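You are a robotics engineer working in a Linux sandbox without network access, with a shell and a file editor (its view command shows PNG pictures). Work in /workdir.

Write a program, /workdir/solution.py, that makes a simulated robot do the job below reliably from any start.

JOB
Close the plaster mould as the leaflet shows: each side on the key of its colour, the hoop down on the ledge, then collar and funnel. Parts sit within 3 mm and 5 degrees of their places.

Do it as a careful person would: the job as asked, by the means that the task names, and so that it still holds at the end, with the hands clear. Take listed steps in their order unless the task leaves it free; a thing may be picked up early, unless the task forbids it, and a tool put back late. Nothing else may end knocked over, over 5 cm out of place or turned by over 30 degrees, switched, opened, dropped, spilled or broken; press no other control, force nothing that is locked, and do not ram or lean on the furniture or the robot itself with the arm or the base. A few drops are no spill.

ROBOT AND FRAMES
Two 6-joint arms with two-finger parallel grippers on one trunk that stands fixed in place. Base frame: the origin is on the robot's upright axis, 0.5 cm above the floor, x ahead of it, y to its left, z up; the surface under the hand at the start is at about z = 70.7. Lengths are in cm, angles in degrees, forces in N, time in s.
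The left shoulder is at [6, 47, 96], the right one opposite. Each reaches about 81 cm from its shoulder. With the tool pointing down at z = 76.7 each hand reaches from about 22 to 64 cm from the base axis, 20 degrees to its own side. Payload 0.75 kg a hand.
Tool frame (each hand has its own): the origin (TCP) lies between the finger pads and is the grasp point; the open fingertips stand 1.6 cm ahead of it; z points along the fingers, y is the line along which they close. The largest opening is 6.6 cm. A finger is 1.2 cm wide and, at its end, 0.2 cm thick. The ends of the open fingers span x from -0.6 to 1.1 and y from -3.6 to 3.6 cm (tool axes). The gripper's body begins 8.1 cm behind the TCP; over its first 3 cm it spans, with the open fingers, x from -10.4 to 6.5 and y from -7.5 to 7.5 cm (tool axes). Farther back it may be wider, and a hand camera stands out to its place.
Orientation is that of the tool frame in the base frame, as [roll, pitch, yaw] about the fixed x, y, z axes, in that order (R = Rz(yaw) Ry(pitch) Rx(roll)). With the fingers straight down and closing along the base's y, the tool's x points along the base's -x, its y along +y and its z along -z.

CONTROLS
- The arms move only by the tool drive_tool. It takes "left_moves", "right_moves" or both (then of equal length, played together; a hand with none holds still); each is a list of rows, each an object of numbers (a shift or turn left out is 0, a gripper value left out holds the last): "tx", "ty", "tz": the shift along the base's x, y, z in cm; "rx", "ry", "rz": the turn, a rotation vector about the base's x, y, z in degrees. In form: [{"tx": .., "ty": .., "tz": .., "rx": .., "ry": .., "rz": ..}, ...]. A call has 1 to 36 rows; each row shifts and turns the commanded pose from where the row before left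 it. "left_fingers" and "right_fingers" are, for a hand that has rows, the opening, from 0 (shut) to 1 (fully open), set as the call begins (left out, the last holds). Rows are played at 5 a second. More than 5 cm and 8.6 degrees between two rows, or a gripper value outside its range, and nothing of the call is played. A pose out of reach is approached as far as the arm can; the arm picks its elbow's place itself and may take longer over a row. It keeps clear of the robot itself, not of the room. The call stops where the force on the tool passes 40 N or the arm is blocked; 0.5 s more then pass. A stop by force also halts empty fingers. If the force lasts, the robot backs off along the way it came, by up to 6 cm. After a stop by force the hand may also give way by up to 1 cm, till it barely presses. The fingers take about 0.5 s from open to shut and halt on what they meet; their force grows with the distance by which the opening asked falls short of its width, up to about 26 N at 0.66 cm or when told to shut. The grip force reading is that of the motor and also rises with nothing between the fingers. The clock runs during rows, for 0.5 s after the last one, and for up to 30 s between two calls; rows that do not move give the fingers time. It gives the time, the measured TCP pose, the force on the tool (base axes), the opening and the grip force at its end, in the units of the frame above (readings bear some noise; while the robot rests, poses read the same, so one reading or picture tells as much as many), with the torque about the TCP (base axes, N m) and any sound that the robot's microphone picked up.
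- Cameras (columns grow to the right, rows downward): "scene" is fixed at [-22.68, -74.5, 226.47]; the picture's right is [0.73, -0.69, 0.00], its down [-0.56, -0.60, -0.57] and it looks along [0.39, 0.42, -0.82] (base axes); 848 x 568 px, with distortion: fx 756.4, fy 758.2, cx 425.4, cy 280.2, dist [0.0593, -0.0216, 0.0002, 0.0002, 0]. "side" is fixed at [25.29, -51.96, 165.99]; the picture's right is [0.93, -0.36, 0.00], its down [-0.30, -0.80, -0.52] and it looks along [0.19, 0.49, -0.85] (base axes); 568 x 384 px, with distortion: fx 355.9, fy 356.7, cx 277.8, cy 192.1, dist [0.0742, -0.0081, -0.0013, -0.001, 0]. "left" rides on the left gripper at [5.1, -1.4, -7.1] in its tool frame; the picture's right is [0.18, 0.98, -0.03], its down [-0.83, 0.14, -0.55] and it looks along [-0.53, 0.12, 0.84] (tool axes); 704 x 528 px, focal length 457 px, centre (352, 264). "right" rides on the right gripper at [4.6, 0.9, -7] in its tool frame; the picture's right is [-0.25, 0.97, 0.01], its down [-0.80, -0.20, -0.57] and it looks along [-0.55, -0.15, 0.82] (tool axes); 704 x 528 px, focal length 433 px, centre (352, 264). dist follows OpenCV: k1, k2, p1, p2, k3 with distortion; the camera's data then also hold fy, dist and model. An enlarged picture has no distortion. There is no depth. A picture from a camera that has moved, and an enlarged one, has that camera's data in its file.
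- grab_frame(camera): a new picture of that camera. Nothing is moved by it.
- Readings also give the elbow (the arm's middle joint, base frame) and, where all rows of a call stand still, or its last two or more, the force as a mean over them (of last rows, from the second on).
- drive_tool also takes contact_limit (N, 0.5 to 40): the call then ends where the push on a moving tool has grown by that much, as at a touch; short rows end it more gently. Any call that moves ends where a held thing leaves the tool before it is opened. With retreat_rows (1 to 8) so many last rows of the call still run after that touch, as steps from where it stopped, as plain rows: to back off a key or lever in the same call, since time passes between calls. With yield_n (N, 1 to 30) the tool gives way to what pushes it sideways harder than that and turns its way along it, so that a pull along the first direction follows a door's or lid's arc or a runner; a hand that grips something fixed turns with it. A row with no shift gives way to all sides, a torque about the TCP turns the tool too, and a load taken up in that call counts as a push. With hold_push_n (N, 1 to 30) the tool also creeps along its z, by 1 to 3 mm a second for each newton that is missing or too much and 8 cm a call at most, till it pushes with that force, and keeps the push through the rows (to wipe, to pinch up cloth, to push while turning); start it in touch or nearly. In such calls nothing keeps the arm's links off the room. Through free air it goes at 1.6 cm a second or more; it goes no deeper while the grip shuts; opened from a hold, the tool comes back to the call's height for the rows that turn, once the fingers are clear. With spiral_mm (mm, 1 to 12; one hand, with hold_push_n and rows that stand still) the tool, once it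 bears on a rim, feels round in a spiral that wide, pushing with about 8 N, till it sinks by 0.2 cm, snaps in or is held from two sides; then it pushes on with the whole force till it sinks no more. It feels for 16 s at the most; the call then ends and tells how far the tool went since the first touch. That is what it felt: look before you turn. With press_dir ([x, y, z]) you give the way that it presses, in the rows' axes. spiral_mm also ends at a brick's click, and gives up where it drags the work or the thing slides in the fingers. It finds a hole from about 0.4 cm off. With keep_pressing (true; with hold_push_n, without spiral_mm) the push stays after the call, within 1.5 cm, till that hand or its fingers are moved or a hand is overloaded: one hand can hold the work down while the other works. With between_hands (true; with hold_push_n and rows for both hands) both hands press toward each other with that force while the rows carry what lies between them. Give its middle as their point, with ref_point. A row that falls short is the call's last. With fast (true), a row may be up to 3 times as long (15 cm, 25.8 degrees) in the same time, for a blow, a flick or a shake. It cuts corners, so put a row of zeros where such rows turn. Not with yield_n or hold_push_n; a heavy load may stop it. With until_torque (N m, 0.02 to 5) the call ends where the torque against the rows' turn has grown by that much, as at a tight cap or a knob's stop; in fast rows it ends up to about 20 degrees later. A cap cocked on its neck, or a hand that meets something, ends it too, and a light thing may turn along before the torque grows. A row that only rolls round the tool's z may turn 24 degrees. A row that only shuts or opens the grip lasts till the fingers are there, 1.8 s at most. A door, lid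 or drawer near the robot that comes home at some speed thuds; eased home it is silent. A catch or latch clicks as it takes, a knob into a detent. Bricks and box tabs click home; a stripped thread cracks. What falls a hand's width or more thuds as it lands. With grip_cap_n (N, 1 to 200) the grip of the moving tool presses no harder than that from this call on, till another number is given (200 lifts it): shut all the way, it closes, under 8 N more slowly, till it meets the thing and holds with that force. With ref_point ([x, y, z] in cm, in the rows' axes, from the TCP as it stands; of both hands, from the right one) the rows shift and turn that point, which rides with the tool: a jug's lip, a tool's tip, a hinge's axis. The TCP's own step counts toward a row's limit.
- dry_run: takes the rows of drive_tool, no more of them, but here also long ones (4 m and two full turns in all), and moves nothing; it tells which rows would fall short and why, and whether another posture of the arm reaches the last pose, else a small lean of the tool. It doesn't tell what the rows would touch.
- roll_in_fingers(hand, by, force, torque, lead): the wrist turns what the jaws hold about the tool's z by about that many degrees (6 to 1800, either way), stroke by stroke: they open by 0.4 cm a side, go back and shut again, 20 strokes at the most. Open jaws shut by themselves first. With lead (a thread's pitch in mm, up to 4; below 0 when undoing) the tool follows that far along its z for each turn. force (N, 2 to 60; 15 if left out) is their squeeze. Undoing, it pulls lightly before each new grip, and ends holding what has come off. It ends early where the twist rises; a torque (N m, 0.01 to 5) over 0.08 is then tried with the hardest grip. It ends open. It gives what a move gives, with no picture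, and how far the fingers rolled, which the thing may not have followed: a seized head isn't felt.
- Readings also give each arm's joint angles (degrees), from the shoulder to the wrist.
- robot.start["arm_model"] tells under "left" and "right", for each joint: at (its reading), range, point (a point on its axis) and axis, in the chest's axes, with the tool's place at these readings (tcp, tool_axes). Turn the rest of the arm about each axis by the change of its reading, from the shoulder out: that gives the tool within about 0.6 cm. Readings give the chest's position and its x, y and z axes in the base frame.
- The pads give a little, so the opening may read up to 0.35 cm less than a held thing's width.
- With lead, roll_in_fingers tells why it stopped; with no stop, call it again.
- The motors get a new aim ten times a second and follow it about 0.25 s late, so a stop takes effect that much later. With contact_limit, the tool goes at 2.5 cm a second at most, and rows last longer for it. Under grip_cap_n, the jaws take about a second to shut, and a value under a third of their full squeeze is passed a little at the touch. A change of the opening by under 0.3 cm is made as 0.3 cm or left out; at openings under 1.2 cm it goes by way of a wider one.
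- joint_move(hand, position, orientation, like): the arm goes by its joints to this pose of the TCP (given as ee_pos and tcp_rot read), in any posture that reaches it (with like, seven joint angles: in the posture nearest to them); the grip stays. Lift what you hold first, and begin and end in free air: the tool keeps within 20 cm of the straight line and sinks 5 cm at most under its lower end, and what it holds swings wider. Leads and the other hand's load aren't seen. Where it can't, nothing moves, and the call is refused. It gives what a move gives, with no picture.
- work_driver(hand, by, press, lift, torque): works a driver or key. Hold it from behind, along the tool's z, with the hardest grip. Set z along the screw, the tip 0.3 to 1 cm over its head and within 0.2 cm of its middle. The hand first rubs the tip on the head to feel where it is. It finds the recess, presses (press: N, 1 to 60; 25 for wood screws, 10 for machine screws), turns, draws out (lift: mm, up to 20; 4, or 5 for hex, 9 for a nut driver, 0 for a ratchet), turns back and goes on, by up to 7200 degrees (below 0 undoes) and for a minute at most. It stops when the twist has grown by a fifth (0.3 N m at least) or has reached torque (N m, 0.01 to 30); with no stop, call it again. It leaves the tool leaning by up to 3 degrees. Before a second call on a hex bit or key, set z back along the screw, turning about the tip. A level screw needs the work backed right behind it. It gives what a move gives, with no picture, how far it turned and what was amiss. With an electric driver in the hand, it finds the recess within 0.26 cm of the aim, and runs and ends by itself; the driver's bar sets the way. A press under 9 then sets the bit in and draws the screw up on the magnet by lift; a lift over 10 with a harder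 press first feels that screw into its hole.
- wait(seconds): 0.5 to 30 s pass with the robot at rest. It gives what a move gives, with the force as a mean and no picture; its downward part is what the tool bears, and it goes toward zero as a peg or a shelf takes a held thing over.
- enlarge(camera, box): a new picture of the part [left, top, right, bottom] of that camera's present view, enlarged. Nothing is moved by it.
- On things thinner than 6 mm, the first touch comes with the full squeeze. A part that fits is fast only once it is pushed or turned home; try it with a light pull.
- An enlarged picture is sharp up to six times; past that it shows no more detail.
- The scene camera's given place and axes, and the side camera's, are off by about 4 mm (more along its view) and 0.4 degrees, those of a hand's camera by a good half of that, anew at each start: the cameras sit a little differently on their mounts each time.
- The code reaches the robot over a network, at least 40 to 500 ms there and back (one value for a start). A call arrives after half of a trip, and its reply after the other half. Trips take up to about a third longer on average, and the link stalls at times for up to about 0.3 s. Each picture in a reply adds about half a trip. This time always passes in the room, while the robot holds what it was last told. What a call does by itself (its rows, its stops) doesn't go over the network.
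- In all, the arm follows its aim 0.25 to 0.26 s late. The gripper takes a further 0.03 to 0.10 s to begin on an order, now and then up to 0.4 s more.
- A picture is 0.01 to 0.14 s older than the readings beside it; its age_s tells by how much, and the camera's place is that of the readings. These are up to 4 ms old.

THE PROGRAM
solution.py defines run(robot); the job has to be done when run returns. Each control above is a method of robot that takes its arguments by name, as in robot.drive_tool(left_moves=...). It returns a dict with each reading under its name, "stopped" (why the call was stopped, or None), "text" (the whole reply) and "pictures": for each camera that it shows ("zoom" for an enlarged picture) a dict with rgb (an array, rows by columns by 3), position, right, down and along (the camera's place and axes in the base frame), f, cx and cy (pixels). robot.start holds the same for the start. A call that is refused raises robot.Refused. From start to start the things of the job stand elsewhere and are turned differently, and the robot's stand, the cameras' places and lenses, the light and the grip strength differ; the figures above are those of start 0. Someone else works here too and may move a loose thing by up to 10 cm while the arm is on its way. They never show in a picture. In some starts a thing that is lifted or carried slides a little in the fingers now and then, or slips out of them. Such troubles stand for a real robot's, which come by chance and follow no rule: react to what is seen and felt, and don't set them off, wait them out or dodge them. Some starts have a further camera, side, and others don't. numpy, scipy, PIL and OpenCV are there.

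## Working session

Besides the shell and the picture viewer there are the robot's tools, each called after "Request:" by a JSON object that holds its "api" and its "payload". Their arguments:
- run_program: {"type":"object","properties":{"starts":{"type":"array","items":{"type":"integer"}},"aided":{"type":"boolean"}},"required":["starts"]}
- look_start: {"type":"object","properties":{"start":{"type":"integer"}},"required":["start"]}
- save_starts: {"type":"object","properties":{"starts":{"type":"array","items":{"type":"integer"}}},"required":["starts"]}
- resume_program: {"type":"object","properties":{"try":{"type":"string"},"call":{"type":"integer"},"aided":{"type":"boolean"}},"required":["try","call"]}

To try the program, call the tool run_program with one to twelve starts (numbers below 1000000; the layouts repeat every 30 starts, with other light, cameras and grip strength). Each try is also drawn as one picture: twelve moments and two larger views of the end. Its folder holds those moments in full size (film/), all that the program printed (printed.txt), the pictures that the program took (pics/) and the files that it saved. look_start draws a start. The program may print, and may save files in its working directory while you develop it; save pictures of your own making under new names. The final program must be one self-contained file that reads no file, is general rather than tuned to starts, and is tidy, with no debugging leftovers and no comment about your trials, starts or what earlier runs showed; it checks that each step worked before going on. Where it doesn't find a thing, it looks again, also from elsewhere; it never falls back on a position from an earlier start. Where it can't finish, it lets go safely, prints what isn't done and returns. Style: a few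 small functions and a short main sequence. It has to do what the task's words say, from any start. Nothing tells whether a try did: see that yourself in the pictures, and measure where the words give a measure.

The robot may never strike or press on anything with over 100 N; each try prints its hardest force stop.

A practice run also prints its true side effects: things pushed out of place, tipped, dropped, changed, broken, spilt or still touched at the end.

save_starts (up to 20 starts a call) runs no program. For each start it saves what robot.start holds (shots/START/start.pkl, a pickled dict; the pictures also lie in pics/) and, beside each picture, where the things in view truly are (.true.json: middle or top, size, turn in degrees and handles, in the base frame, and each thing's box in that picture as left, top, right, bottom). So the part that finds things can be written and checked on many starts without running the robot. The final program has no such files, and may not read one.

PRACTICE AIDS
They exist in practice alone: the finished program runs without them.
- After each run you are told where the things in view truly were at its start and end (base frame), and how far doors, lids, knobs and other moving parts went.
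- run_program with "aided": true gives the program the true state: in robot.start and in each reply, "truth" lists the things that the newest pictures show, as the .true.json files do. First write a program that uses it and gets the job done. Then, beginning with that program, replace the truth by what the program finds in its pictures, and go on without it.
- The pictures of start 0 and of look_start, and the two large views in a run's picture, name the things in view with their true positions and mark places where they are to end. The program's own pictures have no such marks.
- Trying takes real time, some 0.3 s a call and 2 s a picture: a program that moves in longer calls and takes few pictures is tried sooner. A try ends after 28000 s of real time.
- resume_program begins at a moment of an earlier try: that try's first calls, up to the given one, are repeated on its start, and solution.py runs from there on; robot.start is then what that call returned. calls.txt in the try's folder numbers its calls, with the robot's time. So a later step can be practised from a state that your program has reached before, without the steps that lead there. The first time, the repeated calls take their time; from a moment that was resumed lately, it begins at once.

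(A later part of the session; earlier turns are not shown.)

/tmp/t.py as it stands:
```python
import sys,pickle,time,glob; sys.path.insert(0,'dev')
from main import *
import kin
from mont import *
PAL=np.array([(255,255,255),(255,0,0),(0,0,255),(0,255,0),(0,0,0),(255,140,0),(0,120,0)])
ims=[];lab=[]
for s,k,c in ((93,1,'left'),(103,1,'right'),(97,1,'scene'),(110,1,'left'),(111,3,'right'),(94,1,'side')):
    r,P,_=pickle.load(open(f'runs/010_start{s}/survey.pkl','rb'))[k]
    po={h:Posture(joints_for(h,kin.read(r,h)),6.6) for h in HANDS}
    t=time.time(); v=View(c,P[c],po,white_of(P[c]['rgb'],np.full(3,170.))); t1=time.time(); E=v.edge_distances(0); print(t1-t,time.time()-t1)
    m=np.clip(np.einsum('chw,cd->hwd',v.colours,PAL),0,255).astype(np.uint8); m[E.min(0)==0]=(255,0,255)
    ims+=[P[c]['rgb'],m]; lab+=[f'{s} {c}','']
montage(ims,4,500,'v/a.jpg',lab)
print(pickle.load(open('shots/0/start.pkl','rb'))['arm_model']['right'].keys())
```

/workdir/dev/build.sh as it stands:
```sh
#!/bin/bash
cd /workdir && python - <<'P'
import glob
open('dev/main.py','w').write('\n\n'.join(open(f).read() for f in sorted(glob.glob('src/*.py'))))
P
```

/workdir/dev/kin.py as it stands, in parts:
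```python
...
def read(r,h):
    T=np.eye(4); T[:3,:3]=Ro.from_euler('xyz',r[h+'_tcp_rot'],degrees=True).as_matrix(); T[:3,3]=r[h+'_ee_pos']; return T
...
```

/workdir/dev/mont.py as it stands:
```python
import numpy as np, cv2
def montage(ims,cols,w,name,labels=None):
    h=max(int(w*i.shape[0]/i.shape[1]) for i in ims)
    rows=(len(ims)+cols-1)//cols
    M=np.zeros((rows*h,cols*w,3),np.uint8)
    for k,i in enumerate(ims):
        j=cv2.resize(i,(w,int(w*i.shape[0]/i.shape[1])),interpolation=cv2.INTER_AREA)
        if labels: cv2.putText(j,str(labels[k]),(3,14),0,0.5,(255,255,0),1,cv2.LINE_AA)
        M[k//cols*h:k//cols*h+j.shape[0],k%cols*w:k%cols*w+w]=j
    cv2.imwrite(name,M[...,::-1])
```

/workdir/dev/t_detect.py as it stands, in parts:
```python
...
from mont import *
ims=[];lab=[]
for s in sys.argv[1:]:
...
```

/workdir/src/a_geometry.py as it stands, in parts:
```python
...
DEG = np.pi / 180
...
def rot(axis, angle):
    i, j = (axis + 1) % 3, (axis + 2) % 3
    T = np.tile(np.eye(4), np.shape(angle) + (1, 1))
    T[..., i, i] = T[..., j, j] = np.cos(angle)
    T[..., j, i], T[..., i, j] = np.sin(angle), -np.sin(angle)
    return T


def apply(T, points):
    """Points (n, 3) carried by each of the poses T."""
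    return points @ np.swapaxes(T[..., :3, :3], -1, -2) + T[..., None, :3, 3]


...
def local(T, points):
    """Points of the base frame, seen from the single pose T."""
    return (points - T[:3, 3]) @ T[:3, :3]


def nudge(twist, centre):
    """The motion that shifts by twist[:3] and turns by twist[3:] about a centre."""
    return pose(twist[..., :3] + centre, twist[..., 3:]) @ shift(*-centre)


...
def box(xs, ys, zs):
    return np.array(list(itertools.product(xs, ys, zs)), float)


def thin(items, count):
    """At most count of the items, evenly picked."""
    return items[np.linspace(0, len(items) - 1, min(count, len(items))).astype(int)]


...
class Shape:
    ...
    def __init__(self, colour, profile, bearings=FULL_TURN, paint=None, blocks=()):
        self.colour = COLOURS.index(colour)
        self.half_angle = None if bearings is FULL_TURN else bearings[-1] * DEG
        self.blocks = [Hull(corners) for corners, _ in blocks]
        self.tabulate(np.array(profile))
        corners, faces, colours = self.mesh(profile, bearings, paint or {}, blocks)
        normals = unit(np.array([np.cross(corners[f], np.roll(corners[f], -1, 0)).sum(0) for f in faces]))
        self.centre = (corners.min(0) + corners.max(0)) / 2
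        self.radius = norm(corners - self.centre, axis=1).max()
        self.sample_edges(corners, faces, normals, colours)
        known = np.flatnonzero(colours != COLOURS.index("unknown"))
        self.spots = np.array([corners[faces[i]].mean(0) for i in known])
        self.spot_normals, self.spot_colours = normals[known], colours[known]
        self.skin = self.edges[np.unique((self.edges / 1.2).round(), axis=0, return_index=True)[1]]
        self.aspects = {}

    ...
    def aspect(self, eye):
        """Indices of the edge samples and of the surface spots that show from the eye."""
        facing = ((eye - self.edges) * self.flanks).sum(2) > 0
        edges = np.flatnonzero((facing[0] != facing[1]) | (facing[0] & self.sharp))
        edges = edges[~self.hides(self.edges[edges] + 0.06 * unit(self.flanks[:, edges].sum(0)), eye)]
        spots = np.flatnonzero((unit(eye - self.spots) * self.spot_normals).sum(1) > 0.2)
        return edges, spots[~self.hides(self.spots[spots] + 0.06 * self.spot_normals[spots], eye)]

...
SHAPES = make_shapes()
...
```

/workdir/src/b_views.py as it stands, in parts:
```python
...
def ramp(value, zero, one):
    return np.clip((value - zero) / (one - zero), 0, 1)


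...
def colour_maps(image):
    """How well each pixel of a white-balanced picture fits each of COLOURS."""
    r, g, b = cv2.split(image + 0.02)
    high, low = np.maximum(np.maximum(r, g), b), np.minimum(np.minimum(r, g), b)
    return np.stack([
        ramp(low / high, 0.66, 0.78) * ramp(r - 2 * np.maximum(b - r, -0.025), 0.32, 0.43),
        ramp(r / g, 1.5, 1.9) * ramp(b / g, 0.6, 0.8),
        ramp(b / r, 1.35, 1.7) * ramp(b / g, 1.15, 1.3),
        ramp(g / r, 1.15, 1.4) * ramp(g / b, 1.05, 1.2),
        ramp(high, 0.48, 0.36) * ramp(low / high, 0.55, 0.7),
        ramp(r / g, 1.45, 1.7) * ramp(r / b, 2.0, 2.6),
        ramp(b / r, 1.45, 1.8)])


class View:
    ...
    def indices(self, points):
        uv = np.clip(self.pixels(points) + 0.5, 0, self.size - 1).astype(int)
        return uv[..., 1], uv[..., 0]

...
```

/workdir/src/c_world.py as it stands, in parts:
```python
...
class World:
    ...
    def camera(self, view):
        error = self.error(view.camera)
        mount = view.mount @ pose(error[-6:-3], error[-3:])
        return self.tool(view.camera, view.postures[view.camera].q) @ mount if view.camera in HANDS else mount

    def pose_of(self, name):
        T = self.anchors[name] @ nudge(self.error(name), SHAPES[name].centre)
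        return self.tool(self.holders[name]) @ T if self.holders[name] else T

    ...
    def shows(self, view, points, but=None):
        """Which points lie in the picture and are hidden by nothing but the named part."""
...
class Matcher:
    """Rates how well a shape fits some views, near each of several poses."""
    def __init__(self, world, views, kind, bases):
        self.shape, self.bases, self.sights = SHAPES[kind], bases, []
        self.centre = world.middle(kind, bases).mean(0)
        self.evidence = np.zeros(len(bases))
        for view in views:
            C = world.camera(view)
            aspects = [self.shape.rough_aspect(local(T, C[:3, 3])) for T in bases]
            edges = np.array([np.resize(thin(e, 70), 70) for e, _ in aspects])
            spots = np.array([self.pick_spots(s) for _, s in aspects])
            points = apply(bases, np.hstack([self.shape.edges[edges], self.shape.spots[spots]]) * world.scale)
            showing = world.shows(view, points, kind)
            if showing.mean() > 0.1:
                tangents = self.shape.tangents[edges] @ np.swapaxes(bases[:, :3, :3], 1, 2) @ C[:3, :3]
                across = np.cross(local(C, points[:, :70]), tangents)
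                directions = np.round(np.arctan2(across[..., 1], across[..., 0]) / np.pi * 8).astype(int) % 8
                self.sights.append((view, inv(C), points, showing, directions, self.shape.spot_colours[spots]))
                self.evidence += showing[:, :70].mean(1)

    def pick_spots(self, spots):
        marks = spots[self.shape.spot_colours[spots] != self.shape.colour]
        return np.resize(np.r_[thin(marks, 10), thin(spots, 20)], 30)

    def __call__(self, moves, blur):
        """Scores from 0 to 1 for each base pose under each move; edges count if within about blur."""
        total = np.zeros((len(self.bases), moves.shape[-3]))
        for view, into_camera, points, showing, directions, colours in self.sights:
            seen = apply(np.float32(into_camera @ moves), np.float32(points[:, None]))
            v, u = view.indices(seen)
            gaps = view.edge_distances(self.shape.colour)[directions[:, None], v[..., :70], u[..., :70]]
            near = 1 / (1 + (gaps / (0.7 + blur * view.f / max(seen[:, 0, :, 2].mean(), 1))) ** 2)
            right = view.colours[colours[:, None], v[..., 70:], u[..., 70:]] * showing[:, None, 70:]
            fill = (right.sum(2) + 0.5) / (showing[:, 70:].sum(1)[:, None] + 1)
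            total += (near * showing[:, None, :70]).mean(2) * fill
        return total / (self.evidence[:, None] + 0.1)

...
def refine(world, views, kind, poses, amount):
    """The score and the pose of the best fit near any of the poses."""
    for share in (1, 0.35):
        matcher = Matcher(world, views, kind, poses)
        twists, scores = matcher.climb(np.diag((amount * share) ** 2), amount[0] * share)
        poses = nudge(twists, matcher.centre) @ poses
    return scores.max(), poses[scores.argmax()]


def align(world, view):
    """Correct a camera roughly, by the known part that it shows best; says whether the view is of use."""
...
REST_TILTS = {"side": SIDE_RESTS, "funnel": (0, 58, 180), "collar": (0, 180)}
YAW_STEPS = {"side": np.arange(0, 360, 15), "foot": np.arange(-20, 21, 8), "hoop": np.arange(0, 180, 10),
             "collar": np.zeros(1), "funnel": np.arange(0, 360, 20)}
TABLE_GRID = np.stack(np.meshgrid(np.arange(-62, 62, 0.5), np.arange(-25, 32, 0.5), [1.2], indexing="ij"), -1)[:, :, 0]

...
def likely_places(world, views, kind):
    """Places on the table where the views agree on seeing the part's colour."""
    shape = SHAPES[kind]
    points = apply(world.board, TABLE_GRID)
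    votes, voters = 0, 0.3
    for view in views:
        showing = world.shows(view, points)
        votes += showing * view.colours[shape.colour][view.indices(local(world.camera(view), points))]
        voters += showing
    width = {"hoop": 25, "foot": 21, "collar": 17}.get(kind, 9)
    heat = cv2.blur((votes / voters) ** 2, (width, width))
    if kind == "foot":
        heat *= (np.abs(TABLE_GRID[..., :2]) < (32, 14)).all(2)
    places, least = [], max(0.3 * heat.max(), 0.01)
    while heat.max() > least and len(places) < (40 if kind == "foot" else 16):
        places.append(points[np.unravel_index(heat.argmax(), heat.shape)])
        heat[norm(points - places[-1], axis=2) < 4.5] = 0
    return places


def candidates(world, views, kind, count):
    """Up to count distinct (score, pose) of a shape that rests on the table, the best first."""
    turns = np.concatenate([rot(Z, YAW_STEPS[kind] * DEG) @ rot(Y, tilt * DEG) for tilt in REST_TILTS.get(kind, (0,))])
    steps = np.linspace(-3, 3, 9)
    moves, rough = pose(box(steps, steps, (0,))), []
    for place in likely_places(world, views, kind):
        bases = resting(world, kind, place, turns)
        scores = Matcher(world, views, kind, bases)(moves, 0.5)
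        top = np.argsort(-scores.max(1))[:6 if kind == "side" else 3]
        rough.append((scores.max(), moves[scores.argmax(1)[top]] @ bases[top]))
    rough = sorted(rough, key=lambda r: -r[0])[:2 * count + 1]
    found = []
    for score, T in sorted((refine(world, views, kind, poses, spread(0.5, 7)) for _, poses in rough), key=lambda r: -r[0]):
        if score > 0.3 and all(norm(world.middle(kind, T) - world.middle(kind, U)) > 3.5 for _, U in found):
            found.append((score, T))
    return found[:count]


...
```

```bash
cd /workdir && export OMP_NUM_THREADS=1 OPENBLAS_NUM_THREADS=1; cat >> dev/dbg.py <<'EOF'
def trace(name,fmt):
    f=getattr(M,name)
    def g(*a,**k):
        r=f(*a,**k); s=fmt(a,r)
        if s: print(name,s)
        return r
    setattr(M,name,g)
EOF
sed 's/^ims=\[\];lab=\[\]/ims=[];lab=[]; trace("likely_places",lambda a,r:a[2]=="side" and str(np.array(r)[:,:2].round().tolist())); trace("candidates",lambda a,r:a[2]=="side" and [(round(s,2),T[:3,3].round()) for s,T in r]); trace("stripe_shows",lambda a,r:r>.1 and (a[2],r))/' dev/t_detect.py > /tmp/t.py; python /tmp/t.py 94 102 117
```

```text
likely_places [[42.0, 11.0], [26.0, -2.0], [26.0, -6.0], [25.0, -11.0], [28.0, -62.0], [32.0, -64.0], [38.0, -18.0], [35.0, -33.0], [25.0, -15.0], [25.0, -58.0], [22.0, -53.0], [34.0, -69.0], [54.0, 6.0], [28.0, -66.0], [27.0, 3.0], [24.0, -69.0]]
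candidates [(np.float64(0.77), array([39., 14., 72.])), (np.float64(0.71), array([50.,  6., 72.])), (np.float64(0.7), array([ 35., -16.,  72.])), (np.float64(0.55), array([ 26., -64.,  77.]))]
stripe_shows ('green', np.float64(0.7759594519933065))
stripe_shows ('black', np.float64(0.21006253322488383))
stripe_shows ('black', np.float64(0.859552126181753))
stripe_shows ('red', np.float64(0.7482972586596454))
94 7 t 3 15 1 sc -0.001  red:0.11/0/-0 blue:36.71/95/-90 gree:0.09/0/-0 blac:0.06/0/0 hoop:0.10/0/0 coll:0.09/0/0 funn:0.09/1/0 foot:0.35/0/0 [0.76 0.45 0.77 0.76 0.71 0.82 0.67 0.76]
likely_places [[59.0, 27.0], [50.0, -12.0], [63.0, -1.0], [79.0, -19.0], [44.0, 27.0], [84.0, -18.0], [66.0, 17.0], [88.0, -17.0], [42.0, 23.0], [61.0, 31.0], [47.0, -15.0], [67.0, 12.0], [45.0, 32.0], [65.0, 3.0], [53.0, -8.0], [61.0, -5.0]]
candidates [(np.float64(0.8), array([ 53., -16.,  71.])), (np.float64(0.79), array([47., 25., 71.])), (np.float64(0.75), array([62., 24., 71.])), (np.float64(0.75), array([66., -4., 71.]))]
stripe_shows ('green', np.float64(0.9035929361979167))
stripe_shows ('blue', np.float64(0.9161073039559757))
stripe_shows ('red', np.float64(0.9203726894715253))
stripe_shows ('black', np.float64(0.6747671180283246))
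102 6 t 2 16 1 sc 0.002  red:0.03/0/-1 blue:0.03/0/-0 gree:0.12/0/-0 blac:0.06/0/-0 hoop:0.09/1/60 coll:0.11/0/0 funn:0.18/-0/0 foot:0.42/0/0 [0.81 0.85 0.83 0.73 0.67 0.85 0.77 0.77]
likely_places [[38.0, 4.0], [59.0, -17.0], [31.0, -50.0], [34.0, -54.0], [30.0, -56.0], [33.0, -60.0], [28.0, -61.0], [40.0, -54.0], [45.0, -54.0], [39.0, -59.0], [44.0, -60.0], [37.0, -50.0], [49.0, -62.0], [49.0, -56.0], [53.0, -59.0], [44.0, 49.0]]
candidates [(np.float64(0.77), array([ 55., -16.,  72.])), (np.float64(0.64), array([ 31., -56.,  77.])), (np.float64(0.62), array([ 35., -61.,  69.])), (np.float64(0.61), array([ 37., -63.,  77.]))]
stripe_shows ('black', np.float64(0.811368612870574))
117 8 t 3 14 1 sc 0.005  red:MISSING blue:MISSING green:MISSING blac:0.15/0/-0 hoop:0.10/1/0 coll:0.05/0/0 funn:0.06/0/0 foot:0.71/0/0 [0.76 0.43 0.82 0.69 0.76]
```

View /workdir/v/a.jpg

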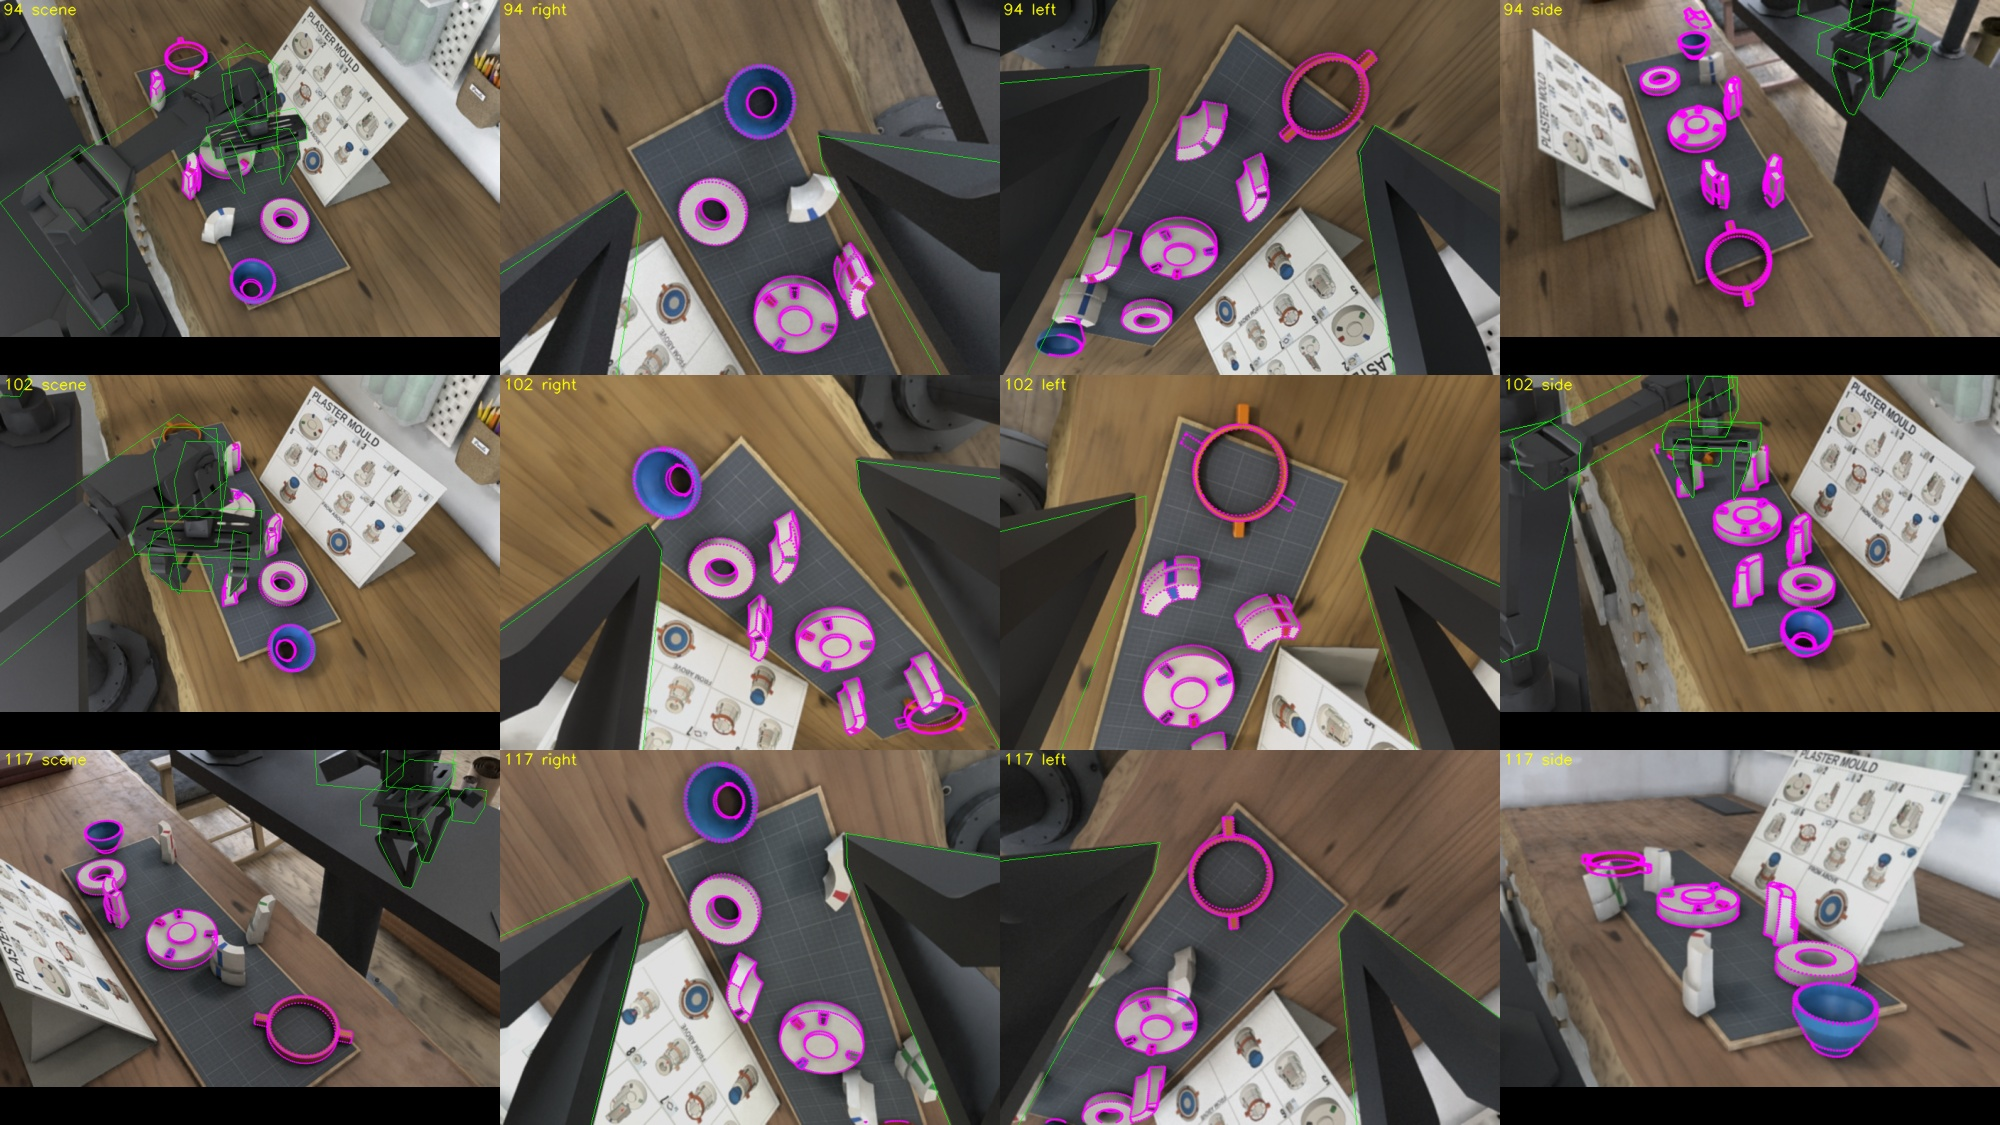

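```bash
cd /workdir && export OMP_NUM_THREADS=1 OPENBLAS_NUM_THREADS=1; python - <<'EOF'
import re
p='src/c_world.py'; s=open(p).read()
s=s.replace("np.arange(-62, 62, 0.5), np.arange(-25, 32, 0.5)","np.arange(-58, 58, 0.5), np.arange(-24, 32, 0.5)")
s=s.replace("votes, voters = 0, 0.3","votes, voters = 0, 0.25 * len(views)")
s=s.replace("""    heat = cv2.blur((votes / voters) ** 2, (width, width))
""","""    agreement = (votes / voters) ** 2
    heat = cv2.blur(agreement, (width, width)) - cv2.blur(agreement, (3 * width, 3 * width))
""")
s=s.replace("max(0.3 * heat.max(), 0.01)","max(0.2 * heat.max(), 0.004)")
s=s.replace("""        rough.append((scores.max(), moves[scores.argmax(1)[top]] @ bases[top]))
""","""        rough.append((scores.max(), moves[scores.argmax(1)[top]] @ bases[top]))
""")
s=s.replace("""        poses = nudge(twists, matcher.centre) @ poses
    return""","""        poses = nudge(twists, matcher.centre) @ poses
        if kind in ("foot", "hoop") and share == 1 and len(poses) > 1:
            spun = poses[scores.argmax()] @ rot(Z, np.arange(0, 360, 5) * DEG)
            poses = spun[np.argsort(-Matcher(world, views, kind, spun)(np.eye(4)[None], 0.3)[:, 0])[:3]]
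    return""")
s=s.replace('''"foot": np.arange(-20, 21, 8), "hoop": np.arange(0, 180, 10),''','''"foot": np.arange(-10, 11, 10), "hoop": np.arange(0, 180, 30),''')
s=s.replace("""        marks = spots[self.shape.spot_colours[spots] != self.shape.colour]
        return np.resize(np.r_[thin(marks, 10), thin(spots, 20)], 30)""","""        return np.resize(np.r_[thin(spots[self.shape.marks[spots]], 10), thin(spots, 20)], 30)""")
s=s.replace("self.evidence = np.zeros(len(bases))","self.evidence, self.caution = np.zeros(len(bases)), 0.06 * len(views)")
s=s.replace("(self.evidence[:, None] + 0.1)","(self.evidence[:, None] + self.caution + 1e-6)")
open(p,'w').write(s)
p='src/a_geometry.py'; s=open(p).read()
s=s.replace("""        self.skin =""","""        self.marks = (self.spot_colours != self.colour) | (known >= len(faces) - 6 * len(blocks))
        self.skin =""")
open(p,'w').write(s)
p='src/b_views.py'; s=open(p).read()
s=s.replace("ramp(low / high, 0.66, 0.78)","ramp(low / high, 0.69, 0.84)")
open(p,'w').write(s)
EOF
dev/build.sh; python - <<'EOF'
s=open('/workdir/dev/t_detect.py').read()
s=s.replace("    ims+=","""    for n in ('hoop','funnel','red','wood'):
        px=[]
        for v in kept:
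            C=w.camera(v)
            if n=='wood': p=apply(w.board,box(np.arange(-40,40,2),(-15,-18),(-1,)))
            else:
                T=w.pose_of(n); sp=SHAPES[n].aspect(local(T,C[:3,3])/w.scale)[1]; p=apply(T,SHAPES[n].spots[sp[~SHAPES[n].marks[sp]]]*w.scale)
            px.append(v.image[v.indices(local(C,p[w.shows(v,p,n)]))]+.02)
        px=np.vstack(px); f={'hoop':(px[:,0]/px[:,1],px[:,0]/px[:,2]),'funnel':(px[:,2]/px[:,0],),'red':(px.min(1)/px.max(1),px[:,0])}; f['wood']=f['hoop']
        print('   ',n,*[np.percentile(x,(50,95) if n=='wood' else (10,50)) for x in f[n]],end='')
    print()
    ims+=""")
open('/tmp/t.py','w').write(s)
EOF
(python /tmp/t.py 92 94 97 102 103 93 110 > /tmp/o1 2>&1 &  python /tmp/t.py 105 106 111 117 115 91 95 > /tmp/o2 2>&1; wait); cat /tmp/o1 /tmp/o2
```

```text
92 6 t 3 17 1 sc 0.002  red:0.02/0/0 blue:0.05/0/-0 gree:0.07/-1/0 blac:0.03/0/-0 hoop:0.08/0/-0 coll:0.05/0/0 funn:0.12/1/0 foot:0.74/0/0 [0.73 0.81 0.8  0.74 0.71 0.78 0.72 0.78]
    hoop [1.54 1.77] [2.36 3.82]    funnel [1.88 2.54]    red [0.89 0.97] [0.58 0.89]    wood [1.21 1.23] [1.64 1.72]
94 7 t 2 16 1 sc -0.001  red:0.11/0/-0 blue:0.14/0/-0 gree:0.06/0/-0 blac:0.03/0/0 hoop:0.12/0/0 coll:0.11/0/0 funn:0.12/1/0 foot:0.32/0/0 [0.72 0.68 0.72 0.71 0.7  0.78 0.63 0.73]
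    hoop [1.65 1.83] [2.39 3.5 ]    funnel [1.48 2.38]    red [0.9  0.94] [0.45 0.72]    wood [1.19 1.22] [1.52 1.64]
97 5 t 2 11 1 sc 0.008  red:0.14/1/-0 blue:0.06/0/-0 gree:0.14/-1/0 blac:0.20/0/-1 hoop:0.06/-0/0 coll:0.06/1/0 funn:0.10/1/0 foot:0.83/0/-0 [0.79 0.64 0.72 0.75 0.5  0.76 0.63 0.74]
    hoop [1.54 1.64] [2.2  2.71]    funnel [1.59 2.68]    red [0.89 0.95] [0.49 0.65]    wood [1.23 1.27] [1.57 1.7 ]
102 6 t 2 15 1 sc 0.003  red:0.04/0/-1 blue:0.03/0/-0 gree:0.12/0/-0 blac:0.06/0/-0 hoop:0.08/0/-0 coll:0.11/0/0 funn:0.17/-0/0 foot:0.45/0/-0 [0.76 0.8  0.79 0.7  0.69 0.81 0.66 0.74]
    hoop [1.6  1.74] [3.24 5.42]    funnel [2.01 2.56]    red [0.84 0.89] [0.5  0.75]    wood [1.25 1.27] [1.88 1.97]
103 8 t 2 21 1 sc 0.011  red:0.18/0/-0 blue:0.04/0/0 gree:0.06/0/-0 blac:0.12/0/-0 hoop:0.29/0/-0 coll:0.26/0/0 funn:0.20/1/0 foot:0.43/0/-0 [0.68 0.71 0.72 0.74 0.76 0.73 0.69 0.71]
    hoop [1.65 1.82] [2.63 3.61]    funnel [1.87 2.41]    red [0.89 0.95] [0.35 0.62]    wood [1.21 1.23] [1.62 1.68]
93 6 t 2 15 1 sc -0.002  red:0.04/0/-0 blue:0.10/0/0 gree:0.10/0/-0 blac:0.04/0/1 hoop:0.08/0/0 coll:0.10/1/0 funn:0.19/1/0 foot:0.51/0/1 [0.72 0.71 0.78 0.7  0.69 0.77 0.72 0.7 ]
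    hoop [1.57 1.74] [2.54 3.97]    funnel [1.99 2.63]    red [0.89 0.98] [0.47 0.73]    wood [1.26 1.3 ] [1.78 1.86]
110 8 t 2 20 1 sc 0.008  red:0.13/0/-0 blue:0.12/0/-0 gree:0.17/-0/0 blac:0.08/0/0 hoop:0.15/1/-1 coll:0.13/0/0 funn:0.39/1/0 foot:0.38/0/0 [0.73 0.76 0.74 0.66 0.66 0.77 0.54 0.74]
    hoop [1.55 1.77] [2.16 2.99]    funnel [1.57 2.48]    red [0.86 0.9 ] [0.37 0.6 ]    wood [1.2  1.22] [1.53 1.59]
105 6 t 3 14 1 sc 0.004  red:0.09/0/0 blue:0.13/0/-0 gree:0.22/0/0 blac:0.13/0/-0 hoop:0.14/0/0 coll:0.22/-1/0 funn:0.32/2/0 foot:0.47/0/1 [0.71 0.76 0.73 0.76 0.75 0.76 0.75 0.74]
    hoop [1.67 1.88] [2.54 3.47]    funnel [1.95 2.56]    red [0.86 0.89] [0.59 0.79]    wood [1.28 1.3 ] [1.75 1.94]
106 4 t 2 9 0 sc 0.009  red:0.30/0/0 blue:0.04/0/-0 gree:0.10/0/1 blac:0.21/1/-1 hoop:0.29/0/0 coll:0.35/1/0 funn:0.35/2/0 foot:0.75/0/0 [0.8  0.77 0.8  0.79 0.84 0.81 0.68 0.78]
    hoop [1.81 1.87] [2.98 3.26]    funnel [2.11 2.84]    red [0.9  0.96] [0.64 0.94]    wood [1.24 1.25] [1.66 1.73]
111 7 t 3 16 1 sc -0.004  red:0.22/0/0 blue:0.15/0/-0 gree:0.13/0/-1 blac:0.09/0/0 hoop:0.21/-1/-1 coll:0.23/0/0 funn:0.30/-0/0 foot:1.21/0/-0 [0.7  0.75 0.74 0.78 0.68 0.78 0.65 0.73]
    hoop [1.59 1.79] [2.22 3.14]    funnel [1.65 2.39]    red [0.86 0.95] [0.39 0.74]    wood [1.25 1.28] [1.5  1.56]
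117 8 t 3 21 1 sc 0.005  red:0.18/0/0 blue:0.08/0/0 gree:0.12/-1/0 blac:0.15/0/-0 hoop:0.12/0/0 coll:0.06/0/0 funn:0.07/0/0 foot:0.73/0/0 [0.72 0.71 0.78 0.73 0.44 0.79 0.65 0.75]
    hoop [1.58 1.78] [2.01 2.63]    funnel [1.48 2.38]    red [0.86 0.92] [0.47 0.74]    wood [1.23 1.27] [1.46 1.55]
115 8 t 2 21 1 sc -0.001  red:0.08/0/-0 blue:0.05/0/0 gree:0.05/0/-0 blac:0.06/0/0 hoop:0.03/0/-0 coll:0.06/0/0 funn:0.07/-0/0 foot:0.65/0/-0 [0.71 0.69 0.78 0.79 0.5  0.79 0.68 0.71]
    hoop [1.5  1.61] [2.24 2.75]    funnel [1.76 2.59]    red [0.93 0.97] [0.42 0.63]    wood [1.2  1.22] [1.52 1.58]
91 7 t 2 16 1 sc -0.009  red:0.19/0/-0 blue:0.08/0/1 gree:0.23/-0/0 blac:0.20/0/-0 hoop:0.21/0/0 coll:0.28/0/0 funn:0.22/1/0 foot:0.64/0/1 [0.77 0.75 0.73 0.77 0.68 0.77 0.71 0.75]
    hoop [1.57 1.82] [2.48 3.87]    funnel [2.04 2.57]    red [0.86 0.93] [0.65 0.82]    wood [1.24 1.33] [1.6 1.7]
95 8 t 2 18 1 sc -0.004  red:0.08/0/0 blue:0.11/0/0 gree:0.10/0/-0 blac:0.10/0/-0 hoop:0.09/0/0 coll:0.10/0/0 funn:0.15/0/0 foot:0.31/0/-0 [0.64 0.78 0.71 0.77 0.68 0.77 0.62 0.73]
    hoop [1.54 1.72] [2.36 3.71]    funnel [1.86 2.79]    red [0.85 0.95] [0.4 0.7]    wood [1.23 1.25] [1.56 1.65]
```

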